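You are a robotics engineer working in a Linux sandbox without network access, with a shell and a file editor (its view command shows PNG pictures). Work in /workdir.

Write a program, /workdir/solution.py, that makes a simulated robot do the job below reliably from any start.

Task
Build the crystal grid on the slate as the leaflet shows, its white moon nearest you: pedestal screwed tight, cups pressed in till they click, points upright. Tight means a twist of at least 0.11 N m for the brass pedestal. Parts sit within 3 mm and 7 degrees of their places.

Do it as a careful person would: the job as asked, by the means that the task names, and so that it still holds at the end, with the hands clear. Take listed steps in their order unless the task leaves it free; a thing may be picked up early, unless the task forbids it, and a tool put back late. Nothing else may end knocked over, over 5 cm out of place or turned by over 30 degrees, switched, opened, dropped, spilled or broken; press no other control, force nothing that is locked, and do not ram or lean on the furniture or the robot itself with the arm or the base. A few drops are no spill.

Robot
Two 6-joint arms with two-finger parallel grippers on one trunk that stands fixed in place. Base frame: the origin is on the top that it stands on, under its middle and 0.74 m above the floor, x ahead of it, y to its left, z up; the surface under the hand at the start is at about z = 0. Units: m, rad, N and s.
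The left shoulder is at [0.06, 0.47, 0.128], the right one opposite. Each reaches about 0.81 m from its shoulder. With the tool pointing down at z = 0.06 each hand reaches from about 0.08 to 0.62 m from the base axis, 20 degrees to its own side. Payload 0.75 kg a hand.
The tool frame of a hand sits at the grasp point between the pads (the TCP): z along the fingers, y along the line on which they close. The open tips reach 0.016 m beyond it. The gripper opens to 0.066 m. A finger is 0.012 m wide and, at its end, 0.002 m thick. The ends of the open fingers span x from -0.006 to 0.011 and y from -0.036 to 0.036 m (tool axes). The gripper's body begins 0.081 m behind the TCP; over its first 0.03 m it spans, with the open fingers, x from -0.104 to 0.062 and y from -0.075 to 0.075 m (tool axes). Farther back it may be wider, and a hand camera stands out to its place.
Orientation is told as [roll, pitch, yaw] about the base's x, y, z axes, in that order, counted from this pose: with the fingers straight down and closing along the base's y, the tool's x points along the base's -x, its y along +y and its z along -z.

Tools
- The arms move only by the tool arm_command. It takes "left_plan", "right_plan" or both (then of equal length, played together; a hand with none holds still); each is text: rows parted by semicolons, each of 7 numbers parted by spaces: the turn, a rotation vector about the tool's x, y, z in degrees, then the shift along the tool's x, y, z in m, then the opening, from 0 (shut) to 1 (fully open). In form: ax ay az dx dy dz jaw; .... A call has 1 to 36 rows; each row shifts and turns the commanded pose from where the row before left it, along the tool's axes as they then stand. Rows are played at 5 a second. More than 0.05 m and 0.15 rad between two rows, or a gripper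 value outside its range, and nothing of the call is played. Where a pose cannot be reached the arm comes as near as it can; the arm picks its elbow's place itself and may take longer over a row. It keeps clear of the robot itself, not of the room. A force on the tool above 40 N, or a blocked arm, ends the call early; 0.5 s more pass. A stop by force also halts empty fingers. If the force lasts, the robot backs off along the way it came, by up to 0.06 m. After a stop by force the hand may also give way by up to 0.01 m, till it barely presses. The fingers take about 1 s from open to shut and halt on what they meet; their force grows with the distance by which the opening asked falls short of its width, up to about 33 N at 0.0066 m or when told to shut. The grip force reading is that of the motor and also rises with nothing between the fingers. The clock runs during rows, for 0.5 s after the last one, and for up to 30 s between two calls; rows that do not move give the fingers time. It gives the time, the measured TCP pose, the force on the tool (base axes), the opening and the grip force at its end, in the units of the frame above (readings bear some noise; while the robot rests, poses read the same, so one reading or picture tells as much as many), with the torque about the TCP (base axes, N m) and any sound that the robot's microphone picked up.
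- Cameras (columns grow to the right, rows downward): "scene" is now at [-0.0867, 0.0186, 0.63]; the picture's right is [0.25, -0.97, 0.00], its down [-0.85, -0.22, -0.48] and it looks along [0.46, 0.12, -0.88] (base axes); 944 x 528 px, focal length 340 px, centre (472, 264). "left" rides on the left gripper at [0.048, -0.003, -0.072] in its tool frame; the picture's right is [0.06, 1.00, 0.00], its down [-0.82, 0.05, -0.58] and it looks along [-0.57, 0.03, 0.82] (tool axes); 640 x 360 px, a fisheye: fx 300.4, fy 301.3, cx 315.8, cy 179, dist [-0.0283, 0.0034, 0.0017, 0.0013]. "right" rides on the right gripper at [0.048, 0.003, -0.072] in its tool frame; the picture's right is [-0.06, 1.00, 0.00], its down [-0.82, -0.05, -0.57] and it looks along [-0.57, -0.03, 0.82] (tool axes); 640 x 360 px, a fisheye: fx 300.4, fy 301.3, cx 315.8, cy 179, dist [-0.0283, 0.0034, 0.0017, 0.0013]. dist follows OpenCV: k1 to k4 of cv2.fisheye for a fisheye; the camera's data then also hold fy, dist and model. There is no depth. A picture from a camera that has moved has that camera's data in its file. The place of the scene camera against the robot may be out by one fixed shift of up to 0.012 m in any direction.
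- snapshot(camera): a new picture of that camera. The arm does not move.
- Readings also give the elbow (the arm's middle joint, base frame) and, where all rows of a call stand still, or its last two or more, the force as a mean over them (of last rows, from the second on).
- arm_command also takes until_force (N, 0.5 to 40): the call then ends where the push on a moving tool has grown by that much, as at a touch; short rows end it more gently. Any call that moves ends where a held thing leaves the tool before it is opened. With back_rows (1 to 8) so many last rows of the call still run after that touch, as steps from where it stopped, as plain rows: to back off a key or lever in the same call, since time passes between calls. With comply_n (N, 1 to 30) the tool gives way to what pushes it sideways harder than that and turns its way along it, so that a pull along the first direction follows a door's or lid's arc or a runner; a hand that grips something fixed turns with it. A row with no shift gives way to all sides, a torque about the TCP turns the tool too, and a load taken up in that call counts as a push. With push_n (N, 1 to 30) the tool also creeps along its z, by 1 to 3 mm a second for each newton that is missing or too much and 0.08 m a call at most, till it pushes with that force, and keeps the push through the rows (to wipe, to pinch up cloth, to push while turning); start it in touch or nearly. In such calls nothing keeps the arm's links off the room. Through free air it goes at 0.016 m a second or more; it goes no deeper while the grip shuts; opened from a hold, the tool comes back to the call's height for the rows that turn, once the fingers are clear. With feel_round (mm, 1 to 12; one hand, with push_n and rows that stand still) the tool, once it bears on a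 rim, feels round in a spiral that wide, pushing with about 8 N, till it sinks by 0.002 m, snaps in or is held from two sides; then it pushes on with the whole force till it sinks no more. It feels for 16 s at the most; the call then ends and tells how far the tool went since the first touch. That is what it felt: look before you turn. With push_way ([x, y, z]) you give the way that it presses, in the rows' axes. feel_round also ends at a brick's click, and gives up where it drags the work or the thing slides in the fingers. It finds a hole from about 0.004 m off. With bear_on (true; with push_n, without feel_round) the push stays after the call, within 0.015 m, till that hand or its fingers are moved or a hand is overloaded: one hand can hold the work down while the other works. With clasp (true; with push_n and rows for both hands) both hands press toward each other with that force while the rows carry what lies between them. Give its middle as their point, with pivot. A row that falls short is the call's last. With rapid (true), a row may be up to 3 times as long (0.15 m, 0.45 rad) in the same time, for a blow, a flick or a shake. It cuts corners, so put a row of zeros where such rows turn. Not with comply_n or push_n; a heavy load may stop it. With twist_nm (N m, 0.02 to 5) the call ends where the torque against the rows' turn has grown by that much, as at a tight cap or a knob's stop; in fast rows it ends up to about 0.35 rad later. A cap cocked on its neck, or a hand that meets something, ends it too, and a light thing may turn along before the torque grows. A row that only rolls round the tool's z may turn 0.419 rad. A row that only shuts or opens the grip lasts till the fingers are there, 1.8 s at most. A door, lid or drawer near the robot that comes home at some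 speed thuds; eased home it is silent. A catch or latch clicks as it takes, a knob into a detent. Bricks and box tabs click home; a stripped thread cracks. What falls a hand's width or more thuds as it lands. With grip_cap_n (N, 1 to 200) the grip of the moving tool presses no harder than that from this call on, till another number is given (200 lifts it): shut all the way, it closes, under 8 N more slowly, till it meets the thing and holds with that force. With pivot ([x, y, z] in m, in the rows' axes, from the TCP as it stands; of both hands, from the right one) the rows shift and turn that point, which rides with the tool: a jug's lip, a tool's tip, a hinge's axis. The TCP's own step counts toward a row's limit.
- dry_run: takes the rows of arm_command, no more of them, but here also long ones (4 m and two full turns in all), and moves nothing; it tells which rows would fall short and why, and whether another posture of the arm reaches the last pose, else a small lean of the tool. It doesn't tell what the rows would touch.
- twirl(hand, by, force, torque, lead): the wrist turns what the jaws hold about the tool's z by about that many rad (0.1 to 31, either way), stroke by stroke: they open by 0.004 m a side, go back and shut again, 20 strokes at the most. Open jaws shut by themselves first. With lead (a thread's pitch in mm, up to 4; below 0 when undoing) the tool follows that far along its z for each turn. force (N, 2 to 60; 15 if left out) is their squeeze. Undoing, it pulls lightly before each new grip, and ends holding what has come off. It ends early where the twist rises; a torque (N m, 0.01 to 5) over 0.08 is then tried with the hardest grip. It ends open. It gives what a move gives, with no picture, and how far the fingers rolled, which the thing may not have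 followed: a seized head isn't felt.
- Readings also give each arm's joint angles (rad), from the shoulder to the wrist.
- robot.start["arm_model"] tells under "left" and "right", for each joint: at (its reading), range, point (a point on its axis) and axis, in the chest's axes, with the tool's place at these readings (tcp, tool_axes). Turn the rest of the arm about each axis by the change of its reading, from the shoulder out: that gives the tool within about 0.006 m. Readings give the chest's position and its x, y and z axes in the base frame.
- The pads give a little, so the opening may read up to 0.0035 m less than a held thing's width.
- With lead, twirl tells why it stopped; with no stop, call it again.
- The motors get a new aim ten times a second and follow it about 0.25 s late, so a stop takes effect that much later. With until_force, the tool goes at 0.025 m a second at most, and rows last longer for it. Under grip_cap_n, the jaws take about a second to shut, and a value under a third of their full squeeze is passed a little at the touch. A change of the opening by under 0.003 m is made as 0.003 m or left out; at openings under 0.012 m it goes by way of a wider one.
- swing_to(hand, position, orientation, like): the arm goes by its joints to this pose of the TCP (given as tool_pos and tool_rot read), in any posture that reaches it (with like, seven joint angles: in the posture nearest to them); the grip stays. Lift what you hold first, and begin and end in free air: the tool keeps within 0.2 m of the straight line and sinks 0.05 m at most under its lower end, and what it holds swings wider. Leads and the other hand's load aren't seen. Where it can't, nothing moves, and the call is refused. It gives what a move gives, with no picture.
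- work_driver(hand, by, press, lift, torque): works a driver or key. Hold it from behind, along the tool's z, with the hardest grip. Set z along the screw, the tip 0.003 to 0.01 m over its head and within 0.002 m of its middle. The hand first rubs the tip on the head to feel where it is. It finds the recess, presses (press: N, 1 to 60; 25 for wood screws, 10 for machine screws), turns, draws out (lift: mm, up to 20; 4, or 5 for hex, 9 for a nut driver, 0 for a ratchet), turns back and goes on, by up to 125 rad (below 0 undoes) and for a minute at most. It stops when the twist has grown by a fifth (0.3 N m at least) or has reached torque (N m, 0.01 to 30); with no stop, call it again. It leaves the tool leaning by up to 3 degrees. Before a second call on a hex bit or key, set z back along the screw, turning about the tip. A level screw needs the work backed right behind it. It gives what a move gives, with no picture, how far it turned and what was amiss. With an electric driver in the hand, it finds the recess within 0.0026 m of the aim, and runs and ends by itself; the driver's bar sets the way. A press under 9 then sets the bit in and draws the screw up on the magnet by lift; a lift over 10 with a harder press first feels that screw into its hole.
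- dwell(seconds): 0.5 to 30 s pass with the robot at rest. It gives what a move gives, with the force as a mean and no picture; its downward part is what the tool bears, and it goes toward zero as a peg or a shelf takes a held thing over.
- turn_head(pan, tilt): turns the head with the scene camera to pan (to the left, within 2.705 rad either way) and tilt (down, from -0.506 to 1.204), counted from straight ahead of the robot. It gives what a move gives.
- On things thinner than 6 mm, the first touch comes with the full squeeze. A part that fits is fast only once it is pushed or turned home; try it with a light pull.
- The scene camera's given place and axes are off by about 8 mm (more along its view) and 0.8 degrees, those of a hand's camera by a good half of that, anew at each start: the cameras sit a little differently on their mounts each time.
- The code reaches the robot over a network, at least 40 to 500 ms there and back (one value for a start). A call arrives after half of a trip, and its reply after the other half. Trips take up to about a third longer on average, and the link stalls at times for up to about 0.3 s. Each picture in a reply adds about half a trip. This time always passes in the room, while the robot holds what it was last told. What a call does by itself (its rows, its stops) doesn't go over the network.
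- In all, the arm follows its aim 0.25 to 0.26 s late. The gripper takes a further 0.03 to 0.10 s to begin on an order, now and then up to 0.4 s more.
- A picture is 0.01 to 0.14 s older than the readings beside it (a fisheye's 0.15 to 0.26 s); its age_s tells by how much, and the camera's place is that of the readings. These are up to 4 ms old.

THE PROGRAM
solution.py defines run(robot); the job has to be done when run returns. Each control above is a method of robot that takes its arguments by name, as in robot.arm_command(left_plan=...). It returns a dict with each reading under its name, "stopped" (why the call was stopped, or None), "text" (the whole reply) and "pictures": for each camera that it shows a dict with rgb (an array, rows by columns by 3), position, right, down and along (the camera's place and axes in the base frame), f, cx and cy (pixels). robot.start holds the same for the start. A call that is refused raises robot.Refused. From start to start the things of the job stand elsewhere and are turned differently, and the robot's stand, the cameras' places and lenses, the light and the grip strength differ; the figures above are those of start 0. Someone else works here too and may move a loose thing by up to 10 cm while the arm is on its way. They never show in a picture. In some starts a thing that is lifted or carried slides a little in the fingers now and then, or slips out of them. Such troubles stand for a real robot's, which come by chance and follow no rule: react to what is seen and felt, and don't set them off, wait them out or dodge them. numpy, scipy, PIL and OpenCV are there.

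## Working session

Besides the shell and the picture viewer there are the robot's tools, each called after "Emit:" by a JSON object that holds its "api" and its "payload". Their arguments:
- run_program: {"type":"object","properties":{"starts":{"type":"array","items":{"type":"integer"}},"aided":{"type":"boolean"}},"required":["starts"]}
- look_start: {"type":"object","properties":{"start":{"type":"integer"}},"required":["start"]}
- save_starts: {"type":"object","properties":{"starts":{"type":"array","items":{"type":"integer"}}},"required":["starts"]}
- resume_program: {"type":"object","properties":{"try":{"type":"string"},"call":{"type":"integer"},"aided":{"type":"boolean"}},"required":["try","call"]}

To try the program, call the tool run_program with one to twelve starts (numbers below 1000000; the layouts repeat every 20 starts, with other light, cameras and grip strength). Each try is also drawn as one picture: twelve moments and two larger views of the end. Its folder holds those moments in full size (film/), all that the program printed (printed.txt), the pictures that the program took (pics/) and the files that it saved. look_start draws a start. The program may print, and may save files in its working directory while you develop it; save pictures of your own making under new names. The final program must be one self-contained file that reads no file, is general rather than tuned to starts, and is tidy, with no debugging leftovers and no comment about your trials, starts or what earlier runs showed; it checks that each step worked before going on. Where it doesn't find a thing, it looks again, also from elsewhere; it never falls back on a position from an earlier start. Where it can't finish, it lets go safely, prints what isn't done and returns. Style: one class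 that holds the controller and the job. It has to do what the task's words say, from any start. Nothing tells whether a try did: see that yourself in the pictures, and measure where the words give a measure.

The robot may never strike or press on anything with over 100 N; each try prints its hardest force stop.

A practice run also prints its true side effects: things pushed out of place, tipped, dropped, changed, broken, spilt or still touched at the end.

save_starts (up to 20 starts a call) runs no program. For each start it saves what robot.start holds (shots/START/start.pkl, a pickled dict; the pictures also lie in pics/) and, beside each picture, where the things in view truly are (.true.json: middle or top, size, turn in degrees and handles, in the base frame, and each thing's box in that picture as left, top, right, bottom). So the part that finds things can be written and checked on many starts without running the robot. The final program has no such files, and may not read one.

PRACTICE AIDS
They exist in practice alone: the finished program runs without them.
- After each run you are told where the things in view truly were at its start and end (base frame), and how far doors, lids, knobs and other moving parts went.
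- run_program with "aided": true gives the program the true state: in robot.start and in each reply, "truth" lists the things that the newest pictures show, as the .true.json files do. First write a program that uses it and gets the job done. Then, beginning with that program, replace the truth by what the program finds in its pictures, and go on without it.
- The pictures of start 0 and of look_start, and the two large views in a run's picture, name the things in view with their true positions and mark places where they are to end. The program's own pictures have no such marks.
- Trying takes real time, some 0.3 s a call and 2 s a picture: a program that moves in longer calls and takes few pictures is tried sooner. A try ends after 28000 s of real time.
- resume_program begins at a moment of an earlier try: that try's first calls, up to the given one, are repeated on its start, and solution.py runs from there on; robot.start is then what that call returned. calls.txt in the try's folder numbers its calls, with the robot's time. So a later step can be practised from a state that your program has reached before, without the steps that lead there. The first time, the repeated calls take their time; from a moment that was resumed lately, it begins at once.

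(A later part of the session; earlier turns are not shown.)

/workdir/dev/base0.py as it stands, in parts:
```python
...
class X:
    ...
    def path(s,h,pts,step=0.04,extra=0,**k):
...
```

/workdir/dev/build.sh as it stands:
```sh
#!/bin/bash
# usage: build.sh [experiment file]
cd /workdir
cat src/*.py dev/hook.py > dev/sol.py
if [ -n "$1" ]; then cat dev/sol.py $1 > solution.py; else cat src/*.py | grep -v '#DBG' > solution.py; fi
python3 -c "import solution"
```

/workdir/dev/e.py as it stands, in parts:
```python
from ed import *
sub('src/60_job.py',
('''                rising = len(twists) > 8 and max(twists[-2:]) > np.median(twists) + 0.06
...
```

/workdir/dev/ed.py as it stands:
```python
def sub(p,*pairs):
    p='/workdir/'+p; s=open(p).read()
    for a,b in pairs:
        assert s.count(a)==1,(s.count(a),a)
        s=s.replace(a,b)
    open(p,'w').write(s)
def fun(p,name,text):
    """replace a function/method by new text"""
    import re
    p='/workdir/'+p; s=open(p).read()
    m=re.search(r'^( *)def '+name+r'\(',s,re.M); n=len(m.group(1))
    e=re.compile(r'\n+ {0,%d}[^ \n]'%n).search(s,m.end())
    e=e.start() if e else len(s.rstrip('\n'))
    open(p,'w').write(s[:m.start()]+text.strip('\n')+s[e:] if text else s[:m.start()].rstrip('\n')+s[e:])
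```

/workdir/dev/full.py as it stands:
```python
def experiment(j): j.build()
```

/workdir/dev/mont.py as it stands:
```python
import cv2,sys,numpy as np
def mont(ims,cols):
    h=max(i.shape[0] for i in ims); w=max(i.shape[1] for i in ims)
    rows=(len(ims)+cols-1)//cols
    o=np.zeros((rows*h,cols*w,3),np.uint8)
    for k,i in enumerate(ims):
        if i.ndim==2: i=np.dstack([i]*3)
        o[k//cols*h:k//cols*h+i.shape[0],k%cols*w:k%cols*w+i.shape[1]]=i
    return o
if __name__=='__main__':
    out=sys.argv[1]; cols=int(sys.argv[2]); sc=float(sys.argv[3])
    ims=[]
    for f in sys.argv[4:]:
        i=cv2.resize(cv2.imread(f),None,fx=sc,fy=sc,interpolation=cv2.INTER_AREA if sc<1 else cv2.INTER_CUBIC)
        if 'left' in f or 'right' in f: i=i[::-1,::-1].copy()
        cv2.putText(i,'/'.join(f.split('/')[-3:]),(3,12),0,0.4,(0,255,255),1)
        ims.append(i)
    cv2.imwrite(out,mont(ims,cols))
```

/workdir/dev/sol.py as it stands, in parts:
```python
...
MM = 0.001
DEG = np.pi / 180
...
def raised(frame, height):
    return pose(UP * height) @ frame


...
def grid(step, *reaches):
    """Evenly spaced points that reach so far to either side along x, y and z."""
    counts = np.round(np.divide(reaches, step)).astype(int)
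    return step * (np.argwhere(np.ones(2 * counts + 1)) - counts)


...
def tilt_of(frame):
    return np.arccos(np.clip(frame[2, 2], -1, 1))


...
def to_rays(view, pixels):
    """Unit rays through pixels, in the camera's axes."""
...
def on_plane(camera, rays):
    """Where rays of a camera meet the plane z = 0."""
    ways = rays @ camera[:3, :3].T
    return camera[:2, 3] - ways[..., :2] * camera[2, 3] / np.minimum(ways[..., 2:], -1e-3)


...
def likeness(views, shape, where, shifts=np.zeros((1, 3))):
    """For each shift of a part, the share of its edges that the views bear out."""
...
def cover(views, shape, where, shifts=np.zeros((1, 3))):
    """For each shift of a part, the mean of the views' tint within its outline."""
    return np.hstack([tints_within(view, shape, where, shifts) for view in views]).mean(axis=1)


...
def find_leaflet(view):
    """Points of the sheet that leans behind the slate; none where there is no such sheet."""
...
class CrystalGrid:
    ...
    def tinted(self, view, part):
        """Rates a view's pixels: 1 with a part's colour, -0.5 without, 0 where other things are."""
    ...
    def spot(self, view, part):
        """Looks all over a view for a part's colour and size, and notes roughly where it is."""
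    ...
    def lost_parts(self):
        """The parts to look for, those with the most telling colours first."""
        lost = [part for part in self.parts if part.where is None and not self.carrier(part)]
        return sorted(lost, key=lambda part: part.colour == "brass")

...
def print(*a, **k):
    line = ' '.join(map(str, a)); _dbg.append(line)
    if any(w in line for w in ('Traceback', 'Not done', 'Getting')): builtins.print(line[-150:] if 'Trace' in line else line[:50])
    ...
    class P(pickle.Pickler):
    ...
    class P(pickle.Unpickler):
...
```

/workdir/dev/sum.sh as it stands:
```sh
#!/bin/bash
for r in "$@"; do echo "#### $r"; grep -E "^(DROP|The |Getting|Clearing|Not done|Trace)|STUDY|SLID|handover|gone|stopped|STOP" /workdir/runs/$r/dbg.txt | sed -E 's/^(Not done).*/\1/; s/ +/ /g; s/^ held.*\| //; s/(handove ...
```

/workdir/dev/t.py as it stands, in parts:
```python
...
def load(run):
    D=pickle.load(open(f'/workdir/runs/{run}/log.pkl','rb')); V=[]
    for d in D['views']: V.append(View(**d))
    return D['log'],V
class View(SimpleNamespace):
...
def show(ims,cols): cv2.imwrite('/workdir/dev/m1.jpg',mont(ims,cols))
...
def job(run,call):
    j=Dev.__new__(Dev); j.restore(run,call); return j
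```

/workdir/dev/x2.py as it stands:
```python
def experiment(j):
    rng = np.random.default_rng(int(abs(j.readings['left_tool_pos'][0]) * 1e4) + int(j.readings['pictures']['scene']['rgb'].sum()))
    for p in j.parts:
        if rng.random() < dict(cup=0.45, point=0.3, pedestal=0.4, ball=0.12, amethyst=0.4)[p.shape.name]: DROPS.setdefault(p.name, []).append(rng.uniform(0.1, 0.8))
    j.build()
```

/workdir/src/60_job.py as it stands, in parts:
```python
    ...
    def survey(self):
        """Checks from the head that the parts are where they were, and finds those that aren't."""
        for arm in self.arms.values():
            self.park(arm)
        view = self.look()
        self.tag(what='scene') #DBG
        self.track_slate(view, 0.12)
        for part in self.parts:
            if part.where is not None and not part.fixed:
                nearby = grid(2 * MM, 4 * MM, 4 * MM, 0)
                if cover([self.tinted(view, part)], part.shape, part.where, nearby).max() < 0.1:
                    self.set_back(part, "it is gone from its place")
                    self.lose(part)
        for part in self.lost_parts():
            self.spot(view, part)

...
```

```bash
cd /workdir && grep -v ' slate \| sweep' runs/039_start132/dbg.txt | cut -c1-130; cat dev/g4.out
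```

```text
== pink point 389
  choose 0.14 of 0.14 lean 0 yaw 28
  choose 0.02 of 0.02 lean 0 yaw 4
  choose 0.12 of 0.12 lean 0 yaw -22
  STUDY pink point [  45.7 -231.2   -6. ] tilt 91 0.70 0.79
  choose 8.05 of 8.69 lean 1 yaw -44
  grip pitch 90 cost 7.76 
  near [ 0.1  0.2 -0.3  0.1  0.7  0.1] 0.68
 398   592s at grasp [0.5 0.4 4.2 0.1 0.1 0.1] F [-2.2, -2.0, 16.5] -0.05 w 32.3 1.1
 399   593s gripped [ 1.6 -2.9  4.  -0.1  0.3 -0.5] F [-2.3, -3.6, 18.2] -0.18 w 21.8 32.5
  held [ -5.7   0.  -15.1] -> [-0.3  0.6 -0.7  0.5 -0.6  0.2] 0.52 w 21.8 
  handover cost 5.96 pitch 89 0 [-1. -0. -0.]
  meeting 52 8.3 [ 1.   0.1  1.9  1.2  0.9 -1.7] [ 1.3 -0.1  1.7 -0.1  1.1  1.8]
  held [ -5.3   0.6 -14.4] -> [-0.   0.   0.1  0.5 -0.2  0.4] 0.66 w 21.8 
  offered [-0.2  1.2 -0.2 -0.3 -0.7 -1.1] 0.46
  near [-0.3  0.2  0.4  0.5 -0.6 -1.2] 0.48
 413   621s at grasp [-0.6  0.1 -0.2 -0.1  0.3  0.2] F [0.7, -3.4, 1.4] -0.01 w 32.0 0.0
 414   622s gripped [-1.3  0.1 -0.8  0.1  0.4 -0.2] F [1.4, -5.7, 2.6] 0.02 w 18.9 33.2
  choose 0.05 of 0.07 lean 0 yaw 4
  held [ -0.2   0.  -11.5] -> [ 1.5  0.1  0.2  0.2 -0.6  0.1] 0.55 w 18.9 
 427   644s lined up [ 0.1 -0.2 12.4  0.2  0.1  0. ] F [2.7, -6.0, 0.5] 0.01 w 18.9 32.7
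 428   644s sink [ 0.4 -1.1 11.  -0.4 -0.2  0. ] F [2.9, -5.9, 0.3] 0.04 w 18.9 33.5
 429   646s sink [ 0.5 -0.3 10.3 -0.3 -0.2  0. ] F [1.3, -2.4, 4.2] 0.01 w 18.9 32.9
 430   648s rock [ 0.7 -1.8 12.  -0.8 -0.2 -0.3] F [3.0, -6.6, -0.2] -0.06 w 18.9 32.8
 431   649s sink [ 0.5 -0.7 10.8 -0.5 -0.3 -0.2] F [1.1, -3.3, 6.4] 0.0 w 18.9 32.7
 432   650s sink [ 0.4 -0.6 10.7 -0.5 -0.3  0. ] F [0.7, -3.0, 8.4] -0.04 w 18.9 33.0
 433   652s rock [ 0.3 -0.3 11.  -0.6 -0.2 -0.4] F [1.8, -4.5, 0.3] -0.04 w 18.9 32.9
 434   653s sink [ 0.6 -0.8 11.1 -0.6 -0.2 -0.1] F [-4.1, 9.1, 2.4] 0.01 w 18.9 33.3
 435   656s rock [ 0.4 -0.8 11.  -0.6 -0.2 -0.3] F [2.7, -5.7, 0.1] -0.04 w 18.9 33.7
 436   657s sink [ 0.5 -0.6 10.8 -0.8 -0.2 -0. ] F [0.3, -2.0, 10.3] 0.02 w 18.9 32.4
The pink point: it does not go into its seat.
== pink point 436
== pink point 437
  choose 0.06 of 0.06 lean 1 yaw 4
  held [ -1.7   0.1 -11.8] -> [ 0.1 -0.1 -0.1 -0.  -0.   0. ] 0.55 w 18.9 
 441   664s lined up [ 0.5  0.  15.4 -0.1 -0.1 -0.2] F [0.0, 0.4, 1.1] -0.02 w 18.9 32.8
 442   665s sink [ 0.5  0.7 11.5  0.  -0.1  0.3] F [-1.1, 1.0, 0.7] -0.02 w 18.9 32.7
 443   666s sink [-0.2  0.2  7.5 -0.2  0.   0.1] F [-0.1, -0.9, 0.9] 0.07 w 18.9 32.6
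 444   667s sink [-0.1 -0.4  5.6 -0.4 -0.1  0.1] F [-0.3, 0.5, 2.3] -0.02 w 18.9 33.0
 445   668s sink [ 0.  -0.4  3.5 -0.3 -0.   0.1] F [0.3, 0.7, 2.1] 0.0 w 18.9 32.8
  PUT [-0.2 -0.   0.1  0.3  0.2 -0.3] 0.49 pink point
  choose 0.02 of 0.02 lean 0 yaw 4
  PUT [-0.2  0.1  0.1  1.1  0.   0.1] 0.48 pink point
Not done: white point, pink point, white point, pink point, white point, yellow ball, orange ball, red ball, blue ball, teal ball,
leaflet change [0. 1. 1. 0. 1. 1.]
038_start131 [103. 256.  -6.]  0.0mm 0.74  0.94 ( 4%)
038_start130 [ 57. 177.  -6.]  0.0mm 0.72  0.93 ( 6%)
038_start129 [ 66. 176.  12.]  0.0mm 0.64  0.90 ( 4%)
038_start127 [  -4. -312.    3.]  0.0mm 0.73  0.90 ( 3%)
038_start126 [  25. -186.   25.]  0.0mm 0.62  0.27 ( 2%)
035_start125 [ 49. 299.  12.]  0.0mm 0.67  0.89 ( 5%)
035_start125 [-54. 208.  25.]  0.0mm 0.68  0.82 ( 3%)
035_start125 [  -1. -292.    1.]  0.0mm 0.70  0.79 ( 2%)
035_start123 [ 55. 110.  28.]  0.0mm 0.65  0.87 ( 2%)
035_start122 [ -54. -301.   -6.]  0.0mm 0.75  0.64 ( 3%)
035_start122 [ 100. -310.   -6.]  0.0mm 0.70  0.94 ( 4%)
035_start121 [101. 280.  -6.]  0.0mm 0.66  0.94 ( 4%)
035_start121 [  38. -159.   12.]  0.0mm 0.58  0.48 ( 2%)
028_start103 [-99. 340.  14.]  0.0mm 0.62  0.42 ( 2%)
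026_start19 [ 84. 290.  -5.]  0.1mm 0.72  0.96 ( 6%)
026_start19 [ -33. -297.   -4.]  0.0mm 0.75  0.84 ( 3%)
026_start19 [ 104. -308.   -6.]  0.0mm 0.69  0.77 ( 4%)
026_start18 [ -16. -227.   -7.]  0.1mm 0.81  0.53 ( 2%)
```

```bash
cd /workdir && dev/build.sh dev/full.py && cd dev && cat > g7.py <<'E'
from t import *
import glob,os,collections
sol.print=lambda *a,**k:None
D=pickle.load(open('first_scenes.pkl','rb'))
j=job('038_start126',42); np.set_printoptions(precision=2)
keep=[p.where for p in j.parts]; T=collections.defaultdict(list); S=collections.defaultdict(list); N=collections.defaultdict(list); A=collections.defaultdict(list)
for st,d in D.items():
    v=View(**d); j.leaflet=find_leaflet(v)
    for p in j.parts: p.where=None; p.strayed=False
    for p in j.lost_parts():
        j.sc=-1; j.spot(v,p); ok=p.where is not None and min(norm(p.where[:2,3]-k[:2,3]) for k,q in zip(keep,j.parts) if q.name==p.name)<0.012
        T[p.name].append(j.sc if ok else -1)
    for p in j.parts:
        if p.where is not None: S[p.name].append(cover([j.tinted(v,p)],p.shape,p.where,grid(2*MM,4*MM,4*MM,0)).max())
for r in sorted(glob.glob('/workdir/runs/03[58]*')):
    run=os.path.basename(r); L,V=load(run); v=[v for v in V if getattr(v,'what','')=='scene'][-1]; j=job(run,v.call-1)
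    for p,k in zip(j.parts,keep):
        if p.done:
            if not p.fixed: N[p.name].append(cover([j.tinted(v,p)],p.shape,p.where,grid(2*MM,4*MM,4*MM,0)).max())
            A[p.name].append(cover([j.tinted(v,p)],p.shape,k,grid(2*MM,4*MM,4*MM,0)).max())
for n in T: print('%-16s'%n,'spot',np.sort(T[n])[:3],'stay',np.sort(S[n])[:3],'on slate',np.sort(N[n])[:3],'absent',np.sort(A[n])[-2:])
E
timeout 560 python3 g7.py
```

```text
pink point       spot [0.75 0.76 0.77] stay [0.57 0.59 0.59] on slate [0.32 0.33 0.34] absent [-0.5 -0.5]
white point      spot [0.37 0.4  0.42] stay [0.23 0.25 0.25] on slate [0.39 0.44 0.44] absent [-0.46 -0.46]
yellow ball      spot [0.92 0.93 0.95] stay [0.92 0.94 0.95] on slate [0.32 0.33 0.35] absent [-0.5 -0.5]
orange ball      spot [0.81 0.81 0.85] stay [0.81 0.84 0.87] on slate [0.23 0.23 0.26] absent [-0.47 -0.47]
red ball         spot [0.73 0.75 0.75] stay [0.75 0.75 0.77] on slate [0.13 0.16 0.16] absent [-0.5 -0.5]
blue ball        spot [0.58 0.6  0.6 ] stay [0.57 0.6  0.61] on slate [0.16 0.17 0.18] absent [-0.5 -0.5]
teal ball        spot [0.67 0.7  0.7 ] stay [0.7  0.7  0.71] on slate [0.34 0.34 0.35] absent [-0.5 -0.5]
green ball       spot [0.72 0.79 0.8 ] stay [0.73 0.79 0.8 ] on slate [0.34 0.38 0.38] absent [-0.5 -0.5]
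purple amethyst  spot [0.82 0.85 0.86] stay [0.83 0.85 0.87] on slate [0.21 0.21 0.22] absent [-0.5 -0.5]
brass pedestal   spot [0.62 0.66 0.67] stay [0.61 0.66 0.68] on slate [] absent [-0.5 -0.5]
brass cup        spot [0.63 0.64 0.64] stay [0.58 0.61 0.62] on slate [] absent [-0.35 -0.34]
```

```bash
cd /workdir && python3 - <<'E'
import sys; sys.path.insert(0,'dev')
from ed import *
sub('src/60_job.py',('nearby).max() < 0.1:','nearby).max() < -0.1:'))
E
dev/build.sh dev/full.py && cd dev && cat > g8.py <<'E'
from t import *
import glob,os,collections
sol.print=lambda *a,**k:None
np.set_printoptions(precision=2); C=collections.defaultdict(list); P=collections.defaultdict(list)
for r in sorted(glob.glob('/workdir/runs/038*')):
    if 'is built' not in open(r+'/dbg.txt').read(): continue
    run=os.path.basename(r); L,V=load(run); j=job(run,len(L)-1)
    for v in [v for v in V if getattr(v,'what','')=='put'][-13:]:
        p=min(j.parts,key=lambda p:norm((j.slate@p.seat-v.seat)[:3,3])); C[p.name].append(cover([j.tinted(v,p)],p.shape,v.where)[0])
        P[p.name].append([likeness([v],p.shape,v.where)[0],tilt_of(v.where)/DEG,norm((v.where-v.seat)[:3,3])/MM])
for n in C: print('%-16s'%n,np.sort(C[n])[:3],'likeness',np.min(P[n],0)[0].round(2),'tilt,miss',np.max(P[n],0)[1:])
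E
timeout 560 python3 g8.py
```

```text
teal ball        [0.31 0.32 0.33] likeness 0.82 tilt,miss [0.26 1.03]
blue ball        [0.24 0.27 0.27] likeness 0.72 tilt,miss [0.11 0.8 ]
green ball       [0.3  0.32 0.33] likeness 0.77 tilt,miss [0.18 0.89]
pink point       [0.6  0.64 0.67] likeness 0.48 tilt,miss [2.18 0.88]
white point      [0.19 0.25 0.28] likeness 0.55 tilt,miss [2.13 0.71]
purple amethyst  [0.26 0.27 0.28] likeness 0.64 tilt,miss [0.29 0.52]
red ball         [0.27 0.28 0.28] likeness 0.85 tilt,miss [0.17 0.35]
yellow ball      [0.29 0.29 0.29] likeness 0.89 tilt,miss [0.13 0.4 ]
orange ball      [0.27 0.3  0.31] likeness 0.86 tilt,miss [0.28 0.26]
```

```bash
cd /workdir && dev/build.sh dev/x2.py
```

```text
(no output)
```

Emit:
{"api": "run_program", "payload": {"starts": [134,135,136,137,138,139,140,141], "aided": true}}

```text
start 134: the program ran to its end; ended at 2147 s after 1251 calls; force stops 0; side effects: none; picture: runs/040_start134/film.png
truly, at the start (base frame, m): amethyst ball middle [0.323, -0.23, 0.036], turned 90.0 degrees; red stone ball middle [0.176, -0.265, 0.03], turned 90.0 degrees; milky quartz point middle [0.118, 0.34, 0.039], turned 98.0 degrees; orange stone ball middle [0.176, 0.265, 0.03], turned 90.0 degrees; pink calcite point middle [0.183, 0.34, 0.039], turned 115.0 degrees; yellow stone ball middle [0.108, -0.265, 0.03], turned 90.0 degrees; milky quartz point middle [0.248, 0.34, 0.039], turned 132.0 degrees; green stone ball middle [0.108, 0.265, 0.03], turned 90.0 degrees; pink calcite point middle [0.118, -0.34, 0.039], turned 149.0 degrees; teal stone ball middle [0.244, -0.265, 0.03], turned 90.0 degrees; milky quartz point middle [0.183, -0.34, 0.039], turned 166.0 degrees; blue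 stone ball middle [0.244, 0.265, 0.03], turned 90.0 degrees; pink calcite point middle [0.248, -0.34, 0.039], turned -177.0 degrees; brass pedestal middle [0.323, 0.23, 0.037], turned 90.0 degrees; brass cup middle [0.118, 0.195, 0.025], turned 90.0 degrees; brass cup middle [0.178, 0.195, 0.025], turned 90.0 degrees
truly, at the end (base frame, m): amethyst ball middle [0.454, -0.617, 0.022], turned 93.0 degrees; red stone ball middle [0.125, 0.054, 0.052], turned 122.0 degrees; milky quartz point middle [0.156, -0.001, 0.042], turned 30.0 degrees; orange stone ball middle [0.218, 0.108, 0.052], turned 89.0 degrees; pink calcite point middle [0.187, 0.053, 0.042], turned 90.0 degrees; yellow stone ball middle [0.312, 0.054, 0.052], turned 75.0 degrees; milky quartz point middle [0.249, 0.053, 0.042], turned 150.0 degrees; green stone ball middle [0.312, -0.054, 0.052], turned 105.0 degrees; pink calcite point middle [0.187, -0.054, 0.042], turned 150.0 degrees; teal stone ball middle [0.218, -0.108, 0.052], turned 106.0 degrees; milky quartz point middle [0.249, -0.053, 0.042], turned -150.0 degrees; blue stone ball middle [0.124, -0.054, 0.052], turned 45.0 degrees; pink calcite point middle [0.28, -0.001, 0.042], turned -150.0 degrees; brass pedestal middle [0.218, 0.0, 0.053], turned 69.0 degrees; brass cup middle [0.125, 0.054, 0.028], turned 89.0 degrees; brass cup middle [0.218, 0.108, 0.028], turned 63.0 degrees
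Not done: purple amethyst

start 135: the program ran to its end; ended at 1217 s after 778 calls; force stops 0; side effects: none; picture: runs/040_start135/film.png
truly, at the start (base frame, m): amethyst ball middle [0.323, -0.23, 0.036], turned 90.0 degrees; red stone ball middle [0.176, -0.265, 0.03], turned 90.0 degrees; milky quartz point middle [0.118, 0.34, 0.039], turned 98.0 degrees; orange stone ball middle [0.176, 0.265, 0.03], turned 90.0 degrees; pink calcite point middle [0.183, 0.34, 0.039], turned 115.0 degrees; yellow stone ball middle [0.108, -0.265, 0.03], turned 90.0 degrees; milky quartz point middle [0.248, 0.34, 0.039], turned 132.0 degrees; green stone ball middle [0.108, 0.265, 0.03], turned 90.0 degrees; pink calcite point middle [0.118, -0.34, 0.039], turned 149.0 degrees; teal stone ball middle [0.244, -0.265, 0.03], turned 90.0 degrees; milky quartz point middle [0.183, -0.34, 0.039], turned 166.0 degrees; blue stone ball middle [0.244, 0.265, 0.03], turned 90.0 degrees; pink calcite point middle [0.248, -0.34, 0.039], turned -177.0 degrees; brass pedestal middle [0.323, 0.23, 0.037], turned 90.0 degrees; brass cup middle [0.118, 0.195, 0.025], turned 90.0 degrees; brass cup middle [0.178, 0.195, 0.025], turned 90.0 degrees
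truly, at the end (base frame, m): amethyst ball middle [0.218, -0.001, 0.097], turned 120.0 degrees; red stone ball middle [0.125, 0.054, 0.052], turned 120.0 degrees; milky quartz point middle [0.156, 0.0, 0.042], turned 30.0 degrees; orange stone ball middle [0.218, 0.107, 0.052], turned 75.0 degrees; pink calcite point middle [0.187, 0.053, 0.042], turned 90.0 degrees; yellow stone ball middle [0.312, 0.053, 0.052], turned 75.0 degrees; milky quartz point middle [0.249, 0.054, 0.042], turned 90.0 degrees; green stone ball middle [0.312, -0.055, 0.052], turned 104.0 degrees; pink calcite point middle [0.187, -0.054, 0.042], turned 150.0 degrees; teal stone ball middle [0.218, -0.109, 0.052], turned 106.0 degrees; milky quartz point middle [0.249, -0.055, 0.042], turned 150.0 degrees; blue stone ball middle [0.124, -0.054, 0.052], turned 47.0 degrees; pink calcite point middle [0.28, 0.0, 0.042], turned -151.0 degrees; brass pedestal middle [0.218, -0.001, 0.053], turned 50.0 degrees; brass cup middle [0.125, 0.054, 0.028], turned 90.0 degrees; brass cup middle [0.218, 0.107, 0.028], turned 89.0 degrees

start 136: the program ran to its end; ended at 1556 s after 857 calls; force stops 0; side effects: none; picture: runs/040_start136/film.png
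truly, at the start (base frame, m): amethyst ball middle [0.323, -0.23, 0.036], turned 90.0 degrees; red stone ball middle [0.176, -0.265, 0.03], turned 90.0 degrees; milky quartz point middle [0.118, 0.34, 0.039], turned 98.0 degrees; orange stone ball middle [0.176, 0.265, 0.03], turned 90.0 degrees; pink calcite point middle [0.183, 0.34, 0.039], turned 115.0 degrees; yellow stone ball middle [0.108, -0.265, 0.03], turned 90.0 degrees; milky quartz point middle [0.248, 0.34, 0.039], turned 132.0 degrees; green stone ball middle [0.108, 0.265, 0.03], turned 90.0 degrees; pink calcite point middle [0.118, -0.34, 0.039], turned 149.0 degrees; teal stone ball middle [0.244, -0.265, 0.03], turned 90.0 degrees; milky quartz point middle [0.183, -0.34, 0.039], turned 166.0 degrees; blue stone ball middle [0.244, 0.265, 0.03], turned 90.0 degrees; pink calcite point middle [0.248, -0.34, 0.039], turned -177.0 degrees; brass pedestal middle [0.323, 0.23, 0.037], turned 90.0 degrees; brass cup middle [0.118, 0.195, 0.025], turned 90.0 degrees; brass cup middle [0.178, 0.195, 0.025], turned 90.0 degrees
truly, at the end (base frame, m): amethyst ball middle [0.218, 0.0, 0.097], turned 115.0 degrees; red stone ball middle [0.124, 0.054, 0.052], turned 134.0 degrees; milky quartz point middle [0.156, -0.001, 0.042], turned 30.0 degrees; orange stone ball middle [0.218, 0.108, 0.052], turned 90.0 degrees; pink calcite point middle [0.187, 0.053, 0.042], turned 90.0 degrees; yellow stone ball middle [0.312, 0.054, 0.052], turned 77.0 degrees; milky quartz point middle [0.249, 0.053, 0.042], turned 90.0 degrees; green stone ball middle [0.312, -0.054, 0.052], turned -56.0 degrees; pink calcite point middle [0.187, -0.053, 0.042], turned 150.0 degrees; teal stone ball middle [0.218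, -0.108, 0.052], turned 105.0 degrees; milky quartz point middle [0.249, -0.054, 0.042], turned -150.0 degrees; blue stone ball middle [0.124, -0.054, 0.052], turned -105.0 degrees; pink calcite point middle [0.28, 0.0, 0.042], turned -150.0 degrees; brass pedestal middle [0.218, 0.0, 0.053], turned 66.0 degrees; brass cup middle [0.124, 0.054, 0.028], turned 90.0 degrees; brass cup middle [0.218, 0.108, 0.028], turned -93.0 degrees

start 137: the program ran to its end; ended at 1594 s after 905 calls; force stops 0; side effects: none; picture: runs/040_start137/film.png
truly, at the start (base frame, m): amethyst ball middle [0.323, -0.23, 0.036], turned 90.0 degrees; red stone ball middle [0.176, -0.265, 0.03], turned 90.0 degrees; milky quartz point middle [0.118, 0.34, 0.039], turned 98.0 degrees; orange stone ball middle [0.176, 0.265, 0.03], turned 90.0 degrees; pink calcite point middle [0.183, 0.34, 0.039], turned 115.0 degrees; yellow stone ball middle [0.108, -0.265, 0.03], turned 90.0 degrees; milky quartz point middle [0.248, 0.34, 0.039], turned 132.0 degrees; green stone ball middle [0.108, 0.265, 0.03], turned 90.0 degrees; pink calcite point middle [0.118, -0.34, 0.039], turned 149.0 degrees; teal stone ball middle [0.244, -0.265, 0.03], turned 90.0 degrees; milky quartz point middle [0.183, -0.34, 0.039], turned 166.0 degrees; blue stone ball middle [0.244, 0.265, 0.03], turned 90.0 degrees; pink calcite point middle [0.248, -0.34, 0.039], turned -177.0 degrees; brass pedestal middle [0.323, 0.23, 0.037], turned 90.0 degrees; brass cup middle [0.118, 0.195, 0.025], turned 90.0 degrees; brass cup middle [0.178, 0.195, 0.025], turned 90.0 degrees
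truly, at the end (base frame, m): amethyst ball middle [0.218, 0.0, 0.097], turned 71.0 degrees; red stone ball middle [0.125, 0.054, 0.052], turned 119.0 degrees; milky quartz point middle [0.156, 0.001, 0.042], turned -30.0 degrees; orange stone ball middle [0.218, 0.108, 0.052], turned 89.0 degrees; pink calcite point middle [0.187, 0.053, 0.042], turned 89.0 degrees; yellow stone ball middle [0.312, 0.054, 0.052], turned 75.0 degrees; milky quartz point middle [0.249, 0.054, 0.042], turned 90.0 degrees; green stone ball middle [0.312, -0.054, 0.052], turned 103.0 degrees; pink calcite point middle [0.187, -0.054, 0.042], turned 150.0 degrees; teal stone ball middle [0.218, -0.108, 0.052], turned 107.0 degrees; milky quartz point middle [0.249, -0.053, 0.042], turned 90.0 degrees; blue stone ball middle [0.125, -0.054, 0.052], turned 45.0 degrees; pink calcite point middle [0.28, 0.0, 0.042], turned 30.0 degrees; brass pedestal middle [0.218, 0.0, 0.053], turned 66.0 degrees; brass cup middle [0.125, 0.054, 0.028], turned 90.0 degrees; brass cup middle [0.218, 0.108, 0.028], turned 90.0 degrees

start 138: the program ran to its end; ended at 1005 s after 663 calls; force stops 0; side effects: none; picture: runs/040_start138/film.png
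truly, at the start (base frame, m): amethyst ball middle [0.323, -0.23, 0.036], turned 90.0 degrees; red stone ball middle [0.176, -0.265, 0.03], turned 90.0 degrees; milky quartz point middle [0.118, 0.34, 0.039], turned 98.0 degrees; orange stone ball middle [0.176, 0.265, 0.03], turned 90.0 degrees; pink calcite point middle [0.183, 0.34, 0.039], turned 115.0 degrees; yellow stone ball middle [0.108, -0.265, 0.03], turned 90.0 degrees; milky quartz point middle [0.248, 0.34, 0.039], turned 132.0 degrees; green stone ball middle [0.108, 0.265, 0.03], turned 90.0 degrees; pink calcite point middle [0.118, -0.34, 0.039], turned 149.0 degrees; teal stone ball middle [0.244, -0.265, 0.03], turned 90.0 degrees; milky quartz point middle [0.183, -0.34, 0.039], turned 166.0 degrees; blue stone ball middle [0.244, 0.265, 0.03], turned 90.0 degrees; pink calcite point middle [0.248, -0.34, 0.039], turned -177.0 degrees; brass pedestal middle [0.323, 0.23, 0.037], turned 90.0 degrees; brass cup middle [0.118, 0.195, 0.025], turned 90.0 degrees; brass cup middle [0.178, 0.195, 0.025], turned 90.0 degrees
truly, at the end (base frame, m): amethyst ball middle [0.218, 0.0, 0.097], turned 120.0 degrees; red stone ball middle [0.125, 0.054, 0.052], turned 120.0 degrees; milky quartz point middle [0.156, -0.001, 0.042], turned 30.0 degrees; orange stone ball middle [0.218, 0.108, 0.052], turned 90.0 degrees; pink calcite point middle [0.188, 0.053, 0.042], turned 90.0 degrees; yellow stone ball middle [0.312, 0.054, 0.052], turned 75.0 degrees; milky quartz point middle [0.25, 0.053, 0.042], turned 90.0 degrees; green stone ball middle [0.312, -0.054, 0.052], turned 105.0 degrees; pink calcite point middle [0.187, -0.054, 0.042], turned 150.0 degrees; teal stone ball middle [0.218,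 -0.108, 0.052], turned 108.0 degrees; milky quartz point middle [0.249, -0.054, 0.042], turned -151.0 degrees; blue stone ball middle [0.125, -0.054, 0.052], turned 58.0 degrees; pink calcite point middle [0.28, 0.0, 0.042], turned -150.0 degrees; brass pedestal middle [0.218, 0.0, 0.053], turned 60.0 degrees; brass cup middle [0.125, 0.054, 0.028], turned 89.0 degrees; brass cup middle [0.218, 0.108, 0.028], turned 90.0 degrees

start 139: the program ran to its end; ended at 1501 s after 811 calls; force stops 0; side effects: none; picture: runs/040_start139/film.png
truly, at the start (base frame, m): amethyst ball middle [0.323, -0.23, 0.036], turned 90.0 degrees; red stone ball middle [0.176, -0.265, 0.03], turned 90.0 degrees; milky quartz point middle [0.118, 0.34, 0.039], turned 98.0 degrees; orange stone ball middle [0.176, 0.265, 0.03], turned 90.0 degrees; pink calcite point middle [0.183, 0.34, 0.039], turned 115.0 degrees; yellow stone ball middle [0.108, -0.265, 0.03], turned 90.0 degrees; milky quartz point middle [0.248, 0.34, 0.039], turned 132.0 degrees; green stone ball middle [0.108, 0.265, 0.03], turned 90.0 degrees; pink calcite point middle [0.118, -0.34, 0.039], turned 149.0 degrees; teal stone ball middle [0.244, -0.265, 0.03], turned 90.0 degrees; milky quartz point middle [0.183, -0.34, 0.039], turned 166.0 degrees; blue stone ball middle [0.244, 0.265, 0.03], turned 90.0 degrees; pink calcite point middle [0.248, -0.34, 0.039], turned -177.0 degrees; brass pedestal middle [0.323, 0.23, 0.037], turned 90.0 degrees; brass cup middle [0.118, 0.195, 0.025], turned 90.0 degrees; brass cup middle [0.178, 0.195, 0.025], turned 90.0 degrees
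truly, at the end (base frame, m): amethyst ball middle [0.218, 0.0, 0.097], turned 119.0 degrees; red stone ball middle [0.125, 0.054, 0.052], turned 120.0 degrees; milky quartz point middle [0.156, 0.0, 0.042], turned 30.0 degrees; orange stone ball middle [0.218, 0.108, 0.052], turned 128.0 degrees; pink calcite point middle [0.187, 0.053, 0.042], turned 90.0 degrees; yellow stone ball middle [0.312, 0.053, 0.052], turned 75.0 degrees; milky quartz point middle [0.249, 0.053, 0.042], turned 89.0 degrees; green stone ball middle [0.312, -0.055, 0.052], turned 105.0 degrees; pink calcite point middle [0.187, -0.054, 0.042], turned 150.0 degrees; teal stone ball middle [0.218, -0.108, 0.052], turned 104.0 degrees; milky quartz point middle [0.249, -0.054, 0.042], turned -150.0 degrees; blue stone ball middle [0.125, -0.054, 0.052], turned 45.0 degrees; pink calcite point middle [0.28, 0.0, 0.042], turned -150.0 degrees; brass pedestal middle [0.218, 0.0, 0.053], turned 66.0 degrees; brass cup middle [0.125, 0.054, 0.028], turned 90.0 degrees; brass cup middle [0.218, 0.108, 0.028], turned 90.0 degrees

start 140: the program ran to its end; ended at 1120 s after 738 calls; force stops 0; side effects: none; picture: runs/040_start140/film.png
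truly, at the start (base frame, m): amethyst ball middle [0.323, -0.23, 0.036], turned 90.0 degrees; red stone ball middle [0.176, -0.265, 0.03], turned 90.0 degrees; milky quartz point middle [0.118, 0.34, 0.039], turned 98.0 degrees; orange stone ball middle [0.176, 0.265, 0.03], turned 90.0 degrees; pink calcite point middle [0.183, 0.34, 0.039], turned 115.0 degrees; yellow stone ball middle [0.108, -0.265, 0.03], turned 90.0 degrees; milky quartz point middle [0.248, 0.34, 0.039], turned 132.0 degrees; green stone ball middle [0.108, 0.265, 0.03], turned 90.0 degrees; pink calcite point middle [0.118, -0.34, 0.039], turned 149.0 degrees; teal stone ball middle [0.244, -0.265, 0.03], turned 90.0 degrees; milky quartz point middle [0.183, -0.34, 0.039], turned 166.0 degrees; blue stone ball middle [0.244, 0.265, 0.03], turned 90.0 degrees; pink calcite point middle [0.248, -0.34, 0.039], turned -177.0 degrees; brass pedestal middle [0.323, 0.23, 0.037], turned 90.0 degrees; brass cup middle [0.118, 0.195, 0.025], turned 90.0 degrees; brass cup middle [0.178, 0.195, 0.025], turned 90.0 degrees
truly, at the end (base frame, m): amethyst ball middle [0.218, -0.001, 0.097], turned 120.0 degrees; red stone ball middle [0.125, 0.053, 0.052], turned 120.0 degrees; milky quartz point middle [0.156, -0.001, 0.042], turned 30.0 degrees; orange stone ball middle [0.218, 0.107, 0.052], turned 89.0 degrees; pink calcite point middle [0.188, 0.053, 0.042], turned 90.0 degrees; yellow stone ball middle [0.312, 0.053, 0.052], turned 76.0 degrees; milky quartz point middle [0.249, 0.053, 0.042], turned 90.0 degrees; green stone ball middle [0.312, -0.055, 0.052], turned 104.0 degrees; pink calcite point middle [0.187, -0.055, 0.042], turned 150.0 degrees; teal stone ball middle [0.218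, -0.109, 0.052], turned 105.0 degrees; milky quartz point middle [0.249, -0.054, 0.042], turned -150.0 degrees; blue stone ball middle [0.125, -0.055, 0.052], turned 45.0 degrees; pink calcite point middle [0.28, 0.0, 0.042], turned -150.0 degrees; brass pedestal middle [0.218, -0.001, 0.053], turned 60.0 degrees; brass cup middle [0.125, 0.053, 0.028], turned 75.0 degrees; brass cup middle [0.218, 0.107, 0.028], turned 120.0 degrees

start 141: the program ran to its end; ended at 1252 s after 757 calls; force stops 0; side effects: none; picture: runs/040_start141/film.png
truly, at the start (base frame, m): amethyst ball middle [0.323, -0.23, 0.036], turned 90.0 degrees; red stone ball middle [0.176, -0.265, 0.03], turned 90.0 degrees; milky quartz point middle [0.118, 0.34, 0.039], turned 98.0 degrees; orange stone ball middle [0.176, 0.265, 0.03], turned 90.0 degrees; pink calcite point middle [0.183, 0.34, 0.039], turned 115.0 degrees; yellow stone ball middle [0.108, -0.265, 0.03], turned 90.0 degrees; milky quartz point middle [0.248, 0.34, 0.039], turned 132.0 degrees; green stone ball middle [0.108, 0.265, 0.03], turned 90.0 degrees; pink calcite point middle [0.118, -0.34, 0.039], turned 149.0 degrees; teal stone ball middle [0.244, -0.265, 0.03], turned 90.0 degrees; milky quartz point middle [0.183, -0.34, 0.039], turned 166.0 degrees; blue stone ball middle [0.244, 0.265, 0.03], turned 90.0 degrees; pink calcite point middle [0.248, -0.34, 0.039], turned -177.0 degrees; brass pedestal middle [0.323, 0.23, 0.037], turned 90.0 degrees; brass cup middle [0.118, 0.195, 0.025], turned 90.0 degrees; brass cup middle [0.178, 0.195, 0.025], turned 90.0 degrees
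truly, at the end (base frame, m): amethyst ball middle [0.218, 0.0, 0.097], turned 120.0 degrees; red stone ball middle [0.125, 0.054, 0.052], turned 105.0 degrees; milky quartz point middle [0.156, 0.0, 0.042], turned 30.0 degrees; orange stone ball middle [0.218, 0.108, 0.052], turned 91.0 degrees; pink calcite point middle [0.187, 0.054, 0.042], turned 90.0 degrees; yellow stone ball middle [0.312, 0.054, 0.052], turned 75.0 degrees; milky quartz point middle [0.249, 0.054, 0.042], turned 89.0 degrees; green stone ball middle [0.312, -0.054, 0.052], turned 105.0 degrees; pink calcite point middle [0.187, -0.054, 0.042], turned 150.0 degrees; teal stone ball middle [0.218, -0.108, 0.052], turned 104.0 degrees; milky quartz point middle [0.249, -0.053, 0.042], turned -150.0 degrees; blue stone ball middle [0.125, -0.054, 0.052], turned 45.0 degrees; pink calcite point middle [0.28, 0.0, 0.042], turned -150.0 degrees; brass pedestal middle [0.218, 0.0, 0.053], turned 73.0 degrees; brass cup middle [0.125, 0.054, 0.028], turned 90.0 degrees; brass cup middle [0.218, 0.108, 0.028], turned 105.0 degrees
```

```bash
cd /workdir; for r in runs/040_*; do dev/sum.sh $(basename $r) | grep -v 'slipped out\|handover\|STUDY\|DROP' | cut -c1-80; echo drops $(grep -c DROP $r/dbg.txt) $(grep PUT $r/dbg.txt | sed -E 's/.*\] //' | sort | head -1); done
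```

```text
#### 040_start134
     11 The purple amethyst: not to be seen: purple amethyst.
Not done
drops 6 0.47 pink point
#### 040_start135
 [462] arm_command ['stopped in row 5 (right hand): the held thing left the tool
The white point: the hands do not meet.
SLID
The crystal grid is built.
drops 4 0.53 pink point
#### 040_start136
The crystal grid is built.
drops 8 0.44 pink point
#### 040_start137
 [364] arm_command ['stopped in row 3 (right hand): the held thing left the tool
The pink point: it needs a new grip.
The white point: it needs a new grip.
 [609] arm_command ['stopped in row 6 (left hand): the held thing left the tool;
The white point: it needs a new grip.
The crystal grid is built.
drops 3 0.47 pink point
#### 040_start138
The crystal grid is built.
drops 1 0.49 pink point
#### 040_start139
The crystal grid is built.
drops 7 0.49 pink point
#### 040_start140
The crystal grid is built.
drops 5 0.49 pink point
#### 040_start141
The brass pedestal: it is not where it was seen.
The brass cup: the left arm fell short.
SLID
The crystal grid is built.
drops 6 0.52 pink point
```

```bash
cd /workdir && grep -n -B7 -A7 'not where it was seen\|arm fell short' runs/040_start141/dbg.txt | grep -v ' slate ' | cut -c1-260; cd dev; python3 - <<'E'
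from t import *
L,V=load('040_start134'); v=[v for v in V if getattr(v,'what','')=='scene'][-1]
cv2.imwrite('m1.jpg',np.clip(v.rgb*1.2,0,255).astype(np.uint8)[...,::-1])
E
```

```text
39-  spot brass cup [-100.   194.    -0.7] 8 0.84
40-== brass pedestal 39
41-  choose 0.04 of 0.04 lean 0 yaw 7
42-  far  [-1.   6.1 -0.   0.  -0.  -0. ] 0.08 -0.50
43-  choose 0.02 of 0.02 lean 0 yaw 3
44-  choose 0.01 of 0.01 lean 0 yaw -2
45-  STUDY brass pedestal [144.7 194.   -3. ] tilt 58 0.23 -0.45
46:The brass pedestal: it is not where it was seen.
47-== brass pedestal 45
49-  spot brass pedestal [100. 324.  11.] 56 0.80
50-== brass pedestal 49
51-  choose 0.02 of 0.02 lean 0 yaw -3
52-  choose 0.02 of 0.02 lean 0 yaw 3
53-  choose 0.00 of 0.00 lean 0 yaw -0
--
187- 329   523s at grasp [-0.4  0.3  0.6  0.2 -0.1  0.3] F [-3.6, -5.0, 1.7] 0.06 w 36.2 0.2
188- 330   524s gripped [-0.3  0.4  0.3 -0.2  0.1  0.1] F [-3.4, -4.8, 2.5] 0.01 w 21.9 32.5
189-  held [-3.5  0.  -7.4] -> [ 0.3  0.2 -0.8 -0.  -0.3 -0.1] 0.40 w 21.9 
190-  handover cost 0.70 pitch 114 7 [-0.9  0.   0.4]
191-  meeting 69 9.1 [ 0.9  0.4  1.3  0.9  1.6 -0.6] [ 1.2 -0.2  2.6 -0.4 -0.6  2.6]
192-  sweep [ 9.5  4.3 12.7  8.7 15.7 -5.8] [  2.4 -12.    6.4  -9.4   1.2   1.5] [2.3 2.7 2.8 6.  0.1 3.5]
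193-  [336] arm_command ["left hand out of reach, approached as far as the arm can: row 23 (row 23: the arm can't take that pose from this posture; short by 0.005 m and 0.035 rad)"]
194:The brass cup: the left arm fell short.
195-== brass cup 336
196-  sweep [ 3.7 -1.9 18.1  0.  15.2  4. ] [  7.7 -15.6  16.6  -0.2   0.1   3.1] [ 4.8  4.   4.3 14.6  6.9  6. ]
197-== brass cup 340
198-  sweep [11.8  0.7 15.6 -0.2 15.5 -0.6] [ -6.5  10.2  -7.1  -0.3   1.9 -11.9] [2.3 2.9 3.4 5.9 0.8 2.7]
199-  held [-3.8  0.2 -6.7] -> [ 0.1  0.  -0.4 -0.1  0.6 -0.1] 0.39 w 21.9 
200-  handover cost 0.68 pitch 114 7 [-0.9  0.   0.4]
201-  meeting 58 9.5 [ 1.3  0.   1.7 -0.2  0.7  0.1] [ 0.8 -0.   2.  -1.7 -1.1 -0.3]
```

View /workdir/dev/m1.jpg

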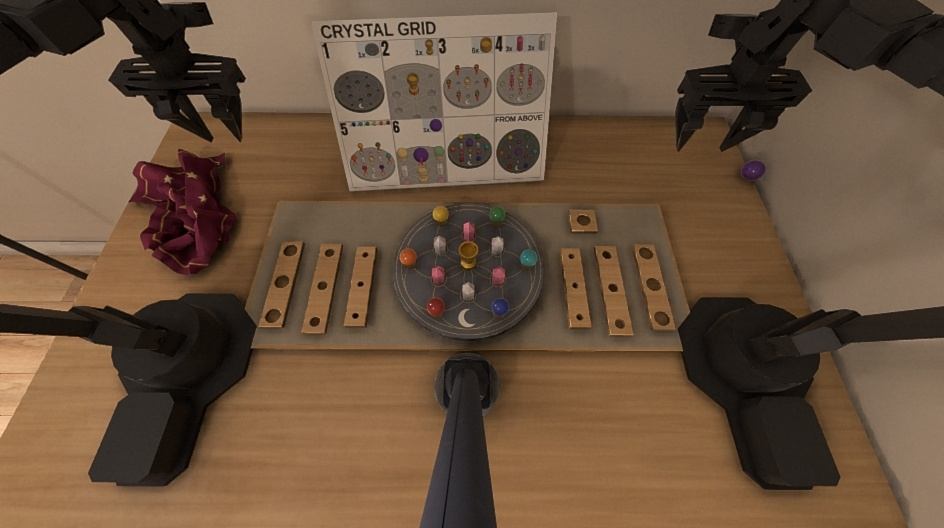

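```bash
cd /workdir && python3 - <<'E'
import glob,collections,re
nat=collections.Counter(); car=collections.Counter(); ends=[]
for f in sorted(glob.glob('runs/0[1234]*/dbg.txt')):
    Ls=open(f).read().split('\n')
    for i,l in enumerate(Ls):
        if 'slipped out' in l and not any('DROP' in x for x in Ls[i-3:i]): nat[l.split()[2].rstrip(':')]+=1
        if l.startswith('== '): now=l.split()[2]
        if ' gripped ' in l and 'now' in dir(): car[now]+=1
        if l.startswith('DROP') and ('ball' in l or 'amethyst' in l):
            s=next((x for x in Ls[i:i+80] if 'STUDY '+' '.join(l.split()[1:3]) in x),None); ends.append(l.split()[2][0]+(str([round(float(t)) for t in re.search(r'\[(.*?)\]',s).group(1).split()[:2]]) if s else ' LOST '+f[5:17]))
print(nat,car); print(' '.join(ends))
E
cd dev; python3 - <<'E'
from t import *
L,V=load('040_start134'); v=[v for v in V if getattr(v,'what','')=='scene'][-1]
px=np.array([[250,114],[600,116],[724,119],[760,190],[900,510],[170,125],[80,270],[0,425],[753,171]],float)
print(on_plane(raised(v.pose,0.025),to_rays(v,px))/MM)
D=pickle.load(open('first_scenes.pkl','rb'))
show([cv2.resize(cv2.imdecode(D[str(k)]['png'],1)[...,::-1],(314,176)) for k in range(20)],4)
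E
```

```text
Counter({'cup': 11, 'point': 7, 'pedestal': 1}) Counter({'cup': 609, 'point': 508, 'ball': 421, 'pedestal': 120, 'amethyst': 86, '0.118': 44, '0.323': 22, '0.178': 22, '0.248': 22, '0.183': 22, '0.244': 22, '0.238': 21, '0.108': 16, '0.176': 15})
b[-41, 266] b[26, 265] b[-110, 265] b[-5, 36] b[-10, 159] b[106, 232] b[66, -46] b[-140, 109] b[25, -266] a[175, 63] b[62, 1] b[-39, -80] b[46, -157] b[-23, 231] a[180, -52] b[-41, 118] a[69, -93] b[-20, 162] b[25, -232] b[-12, 185] a[91, -141] b[-36, -4] b[-17, 162] b[197, -417] a[59, -73] b[23, -29] b[23, -232] a[194, -323] b[-25, 231] b[-78, 191] b[0, 46] a[60, -70] a[95, -152] b[-97, 231] a[173, -15] b[-120, -102] b[33, 229] b[10, 29] b LOST 038_start127 a[92, -152] b[-14, 26] b[-21, 79] b[-61, 146] a[201, -318] a LOST 040_start134 b[166, 134] b[-100, 230] a[74, -90] a[92, -136] b[-4, 161] b[-95, 228]
[[ 419.7  537.3]
 [ 424.1 -321.4]
 [ 417.6 -625.7]
 [ 198.7 -635.1]
 [-381.2 -627.5]
 [ 379.7  717. ]
 [  -6.9  738.3]
 [-276.1  728.1]
 [ 252.4 -638.7]]
```

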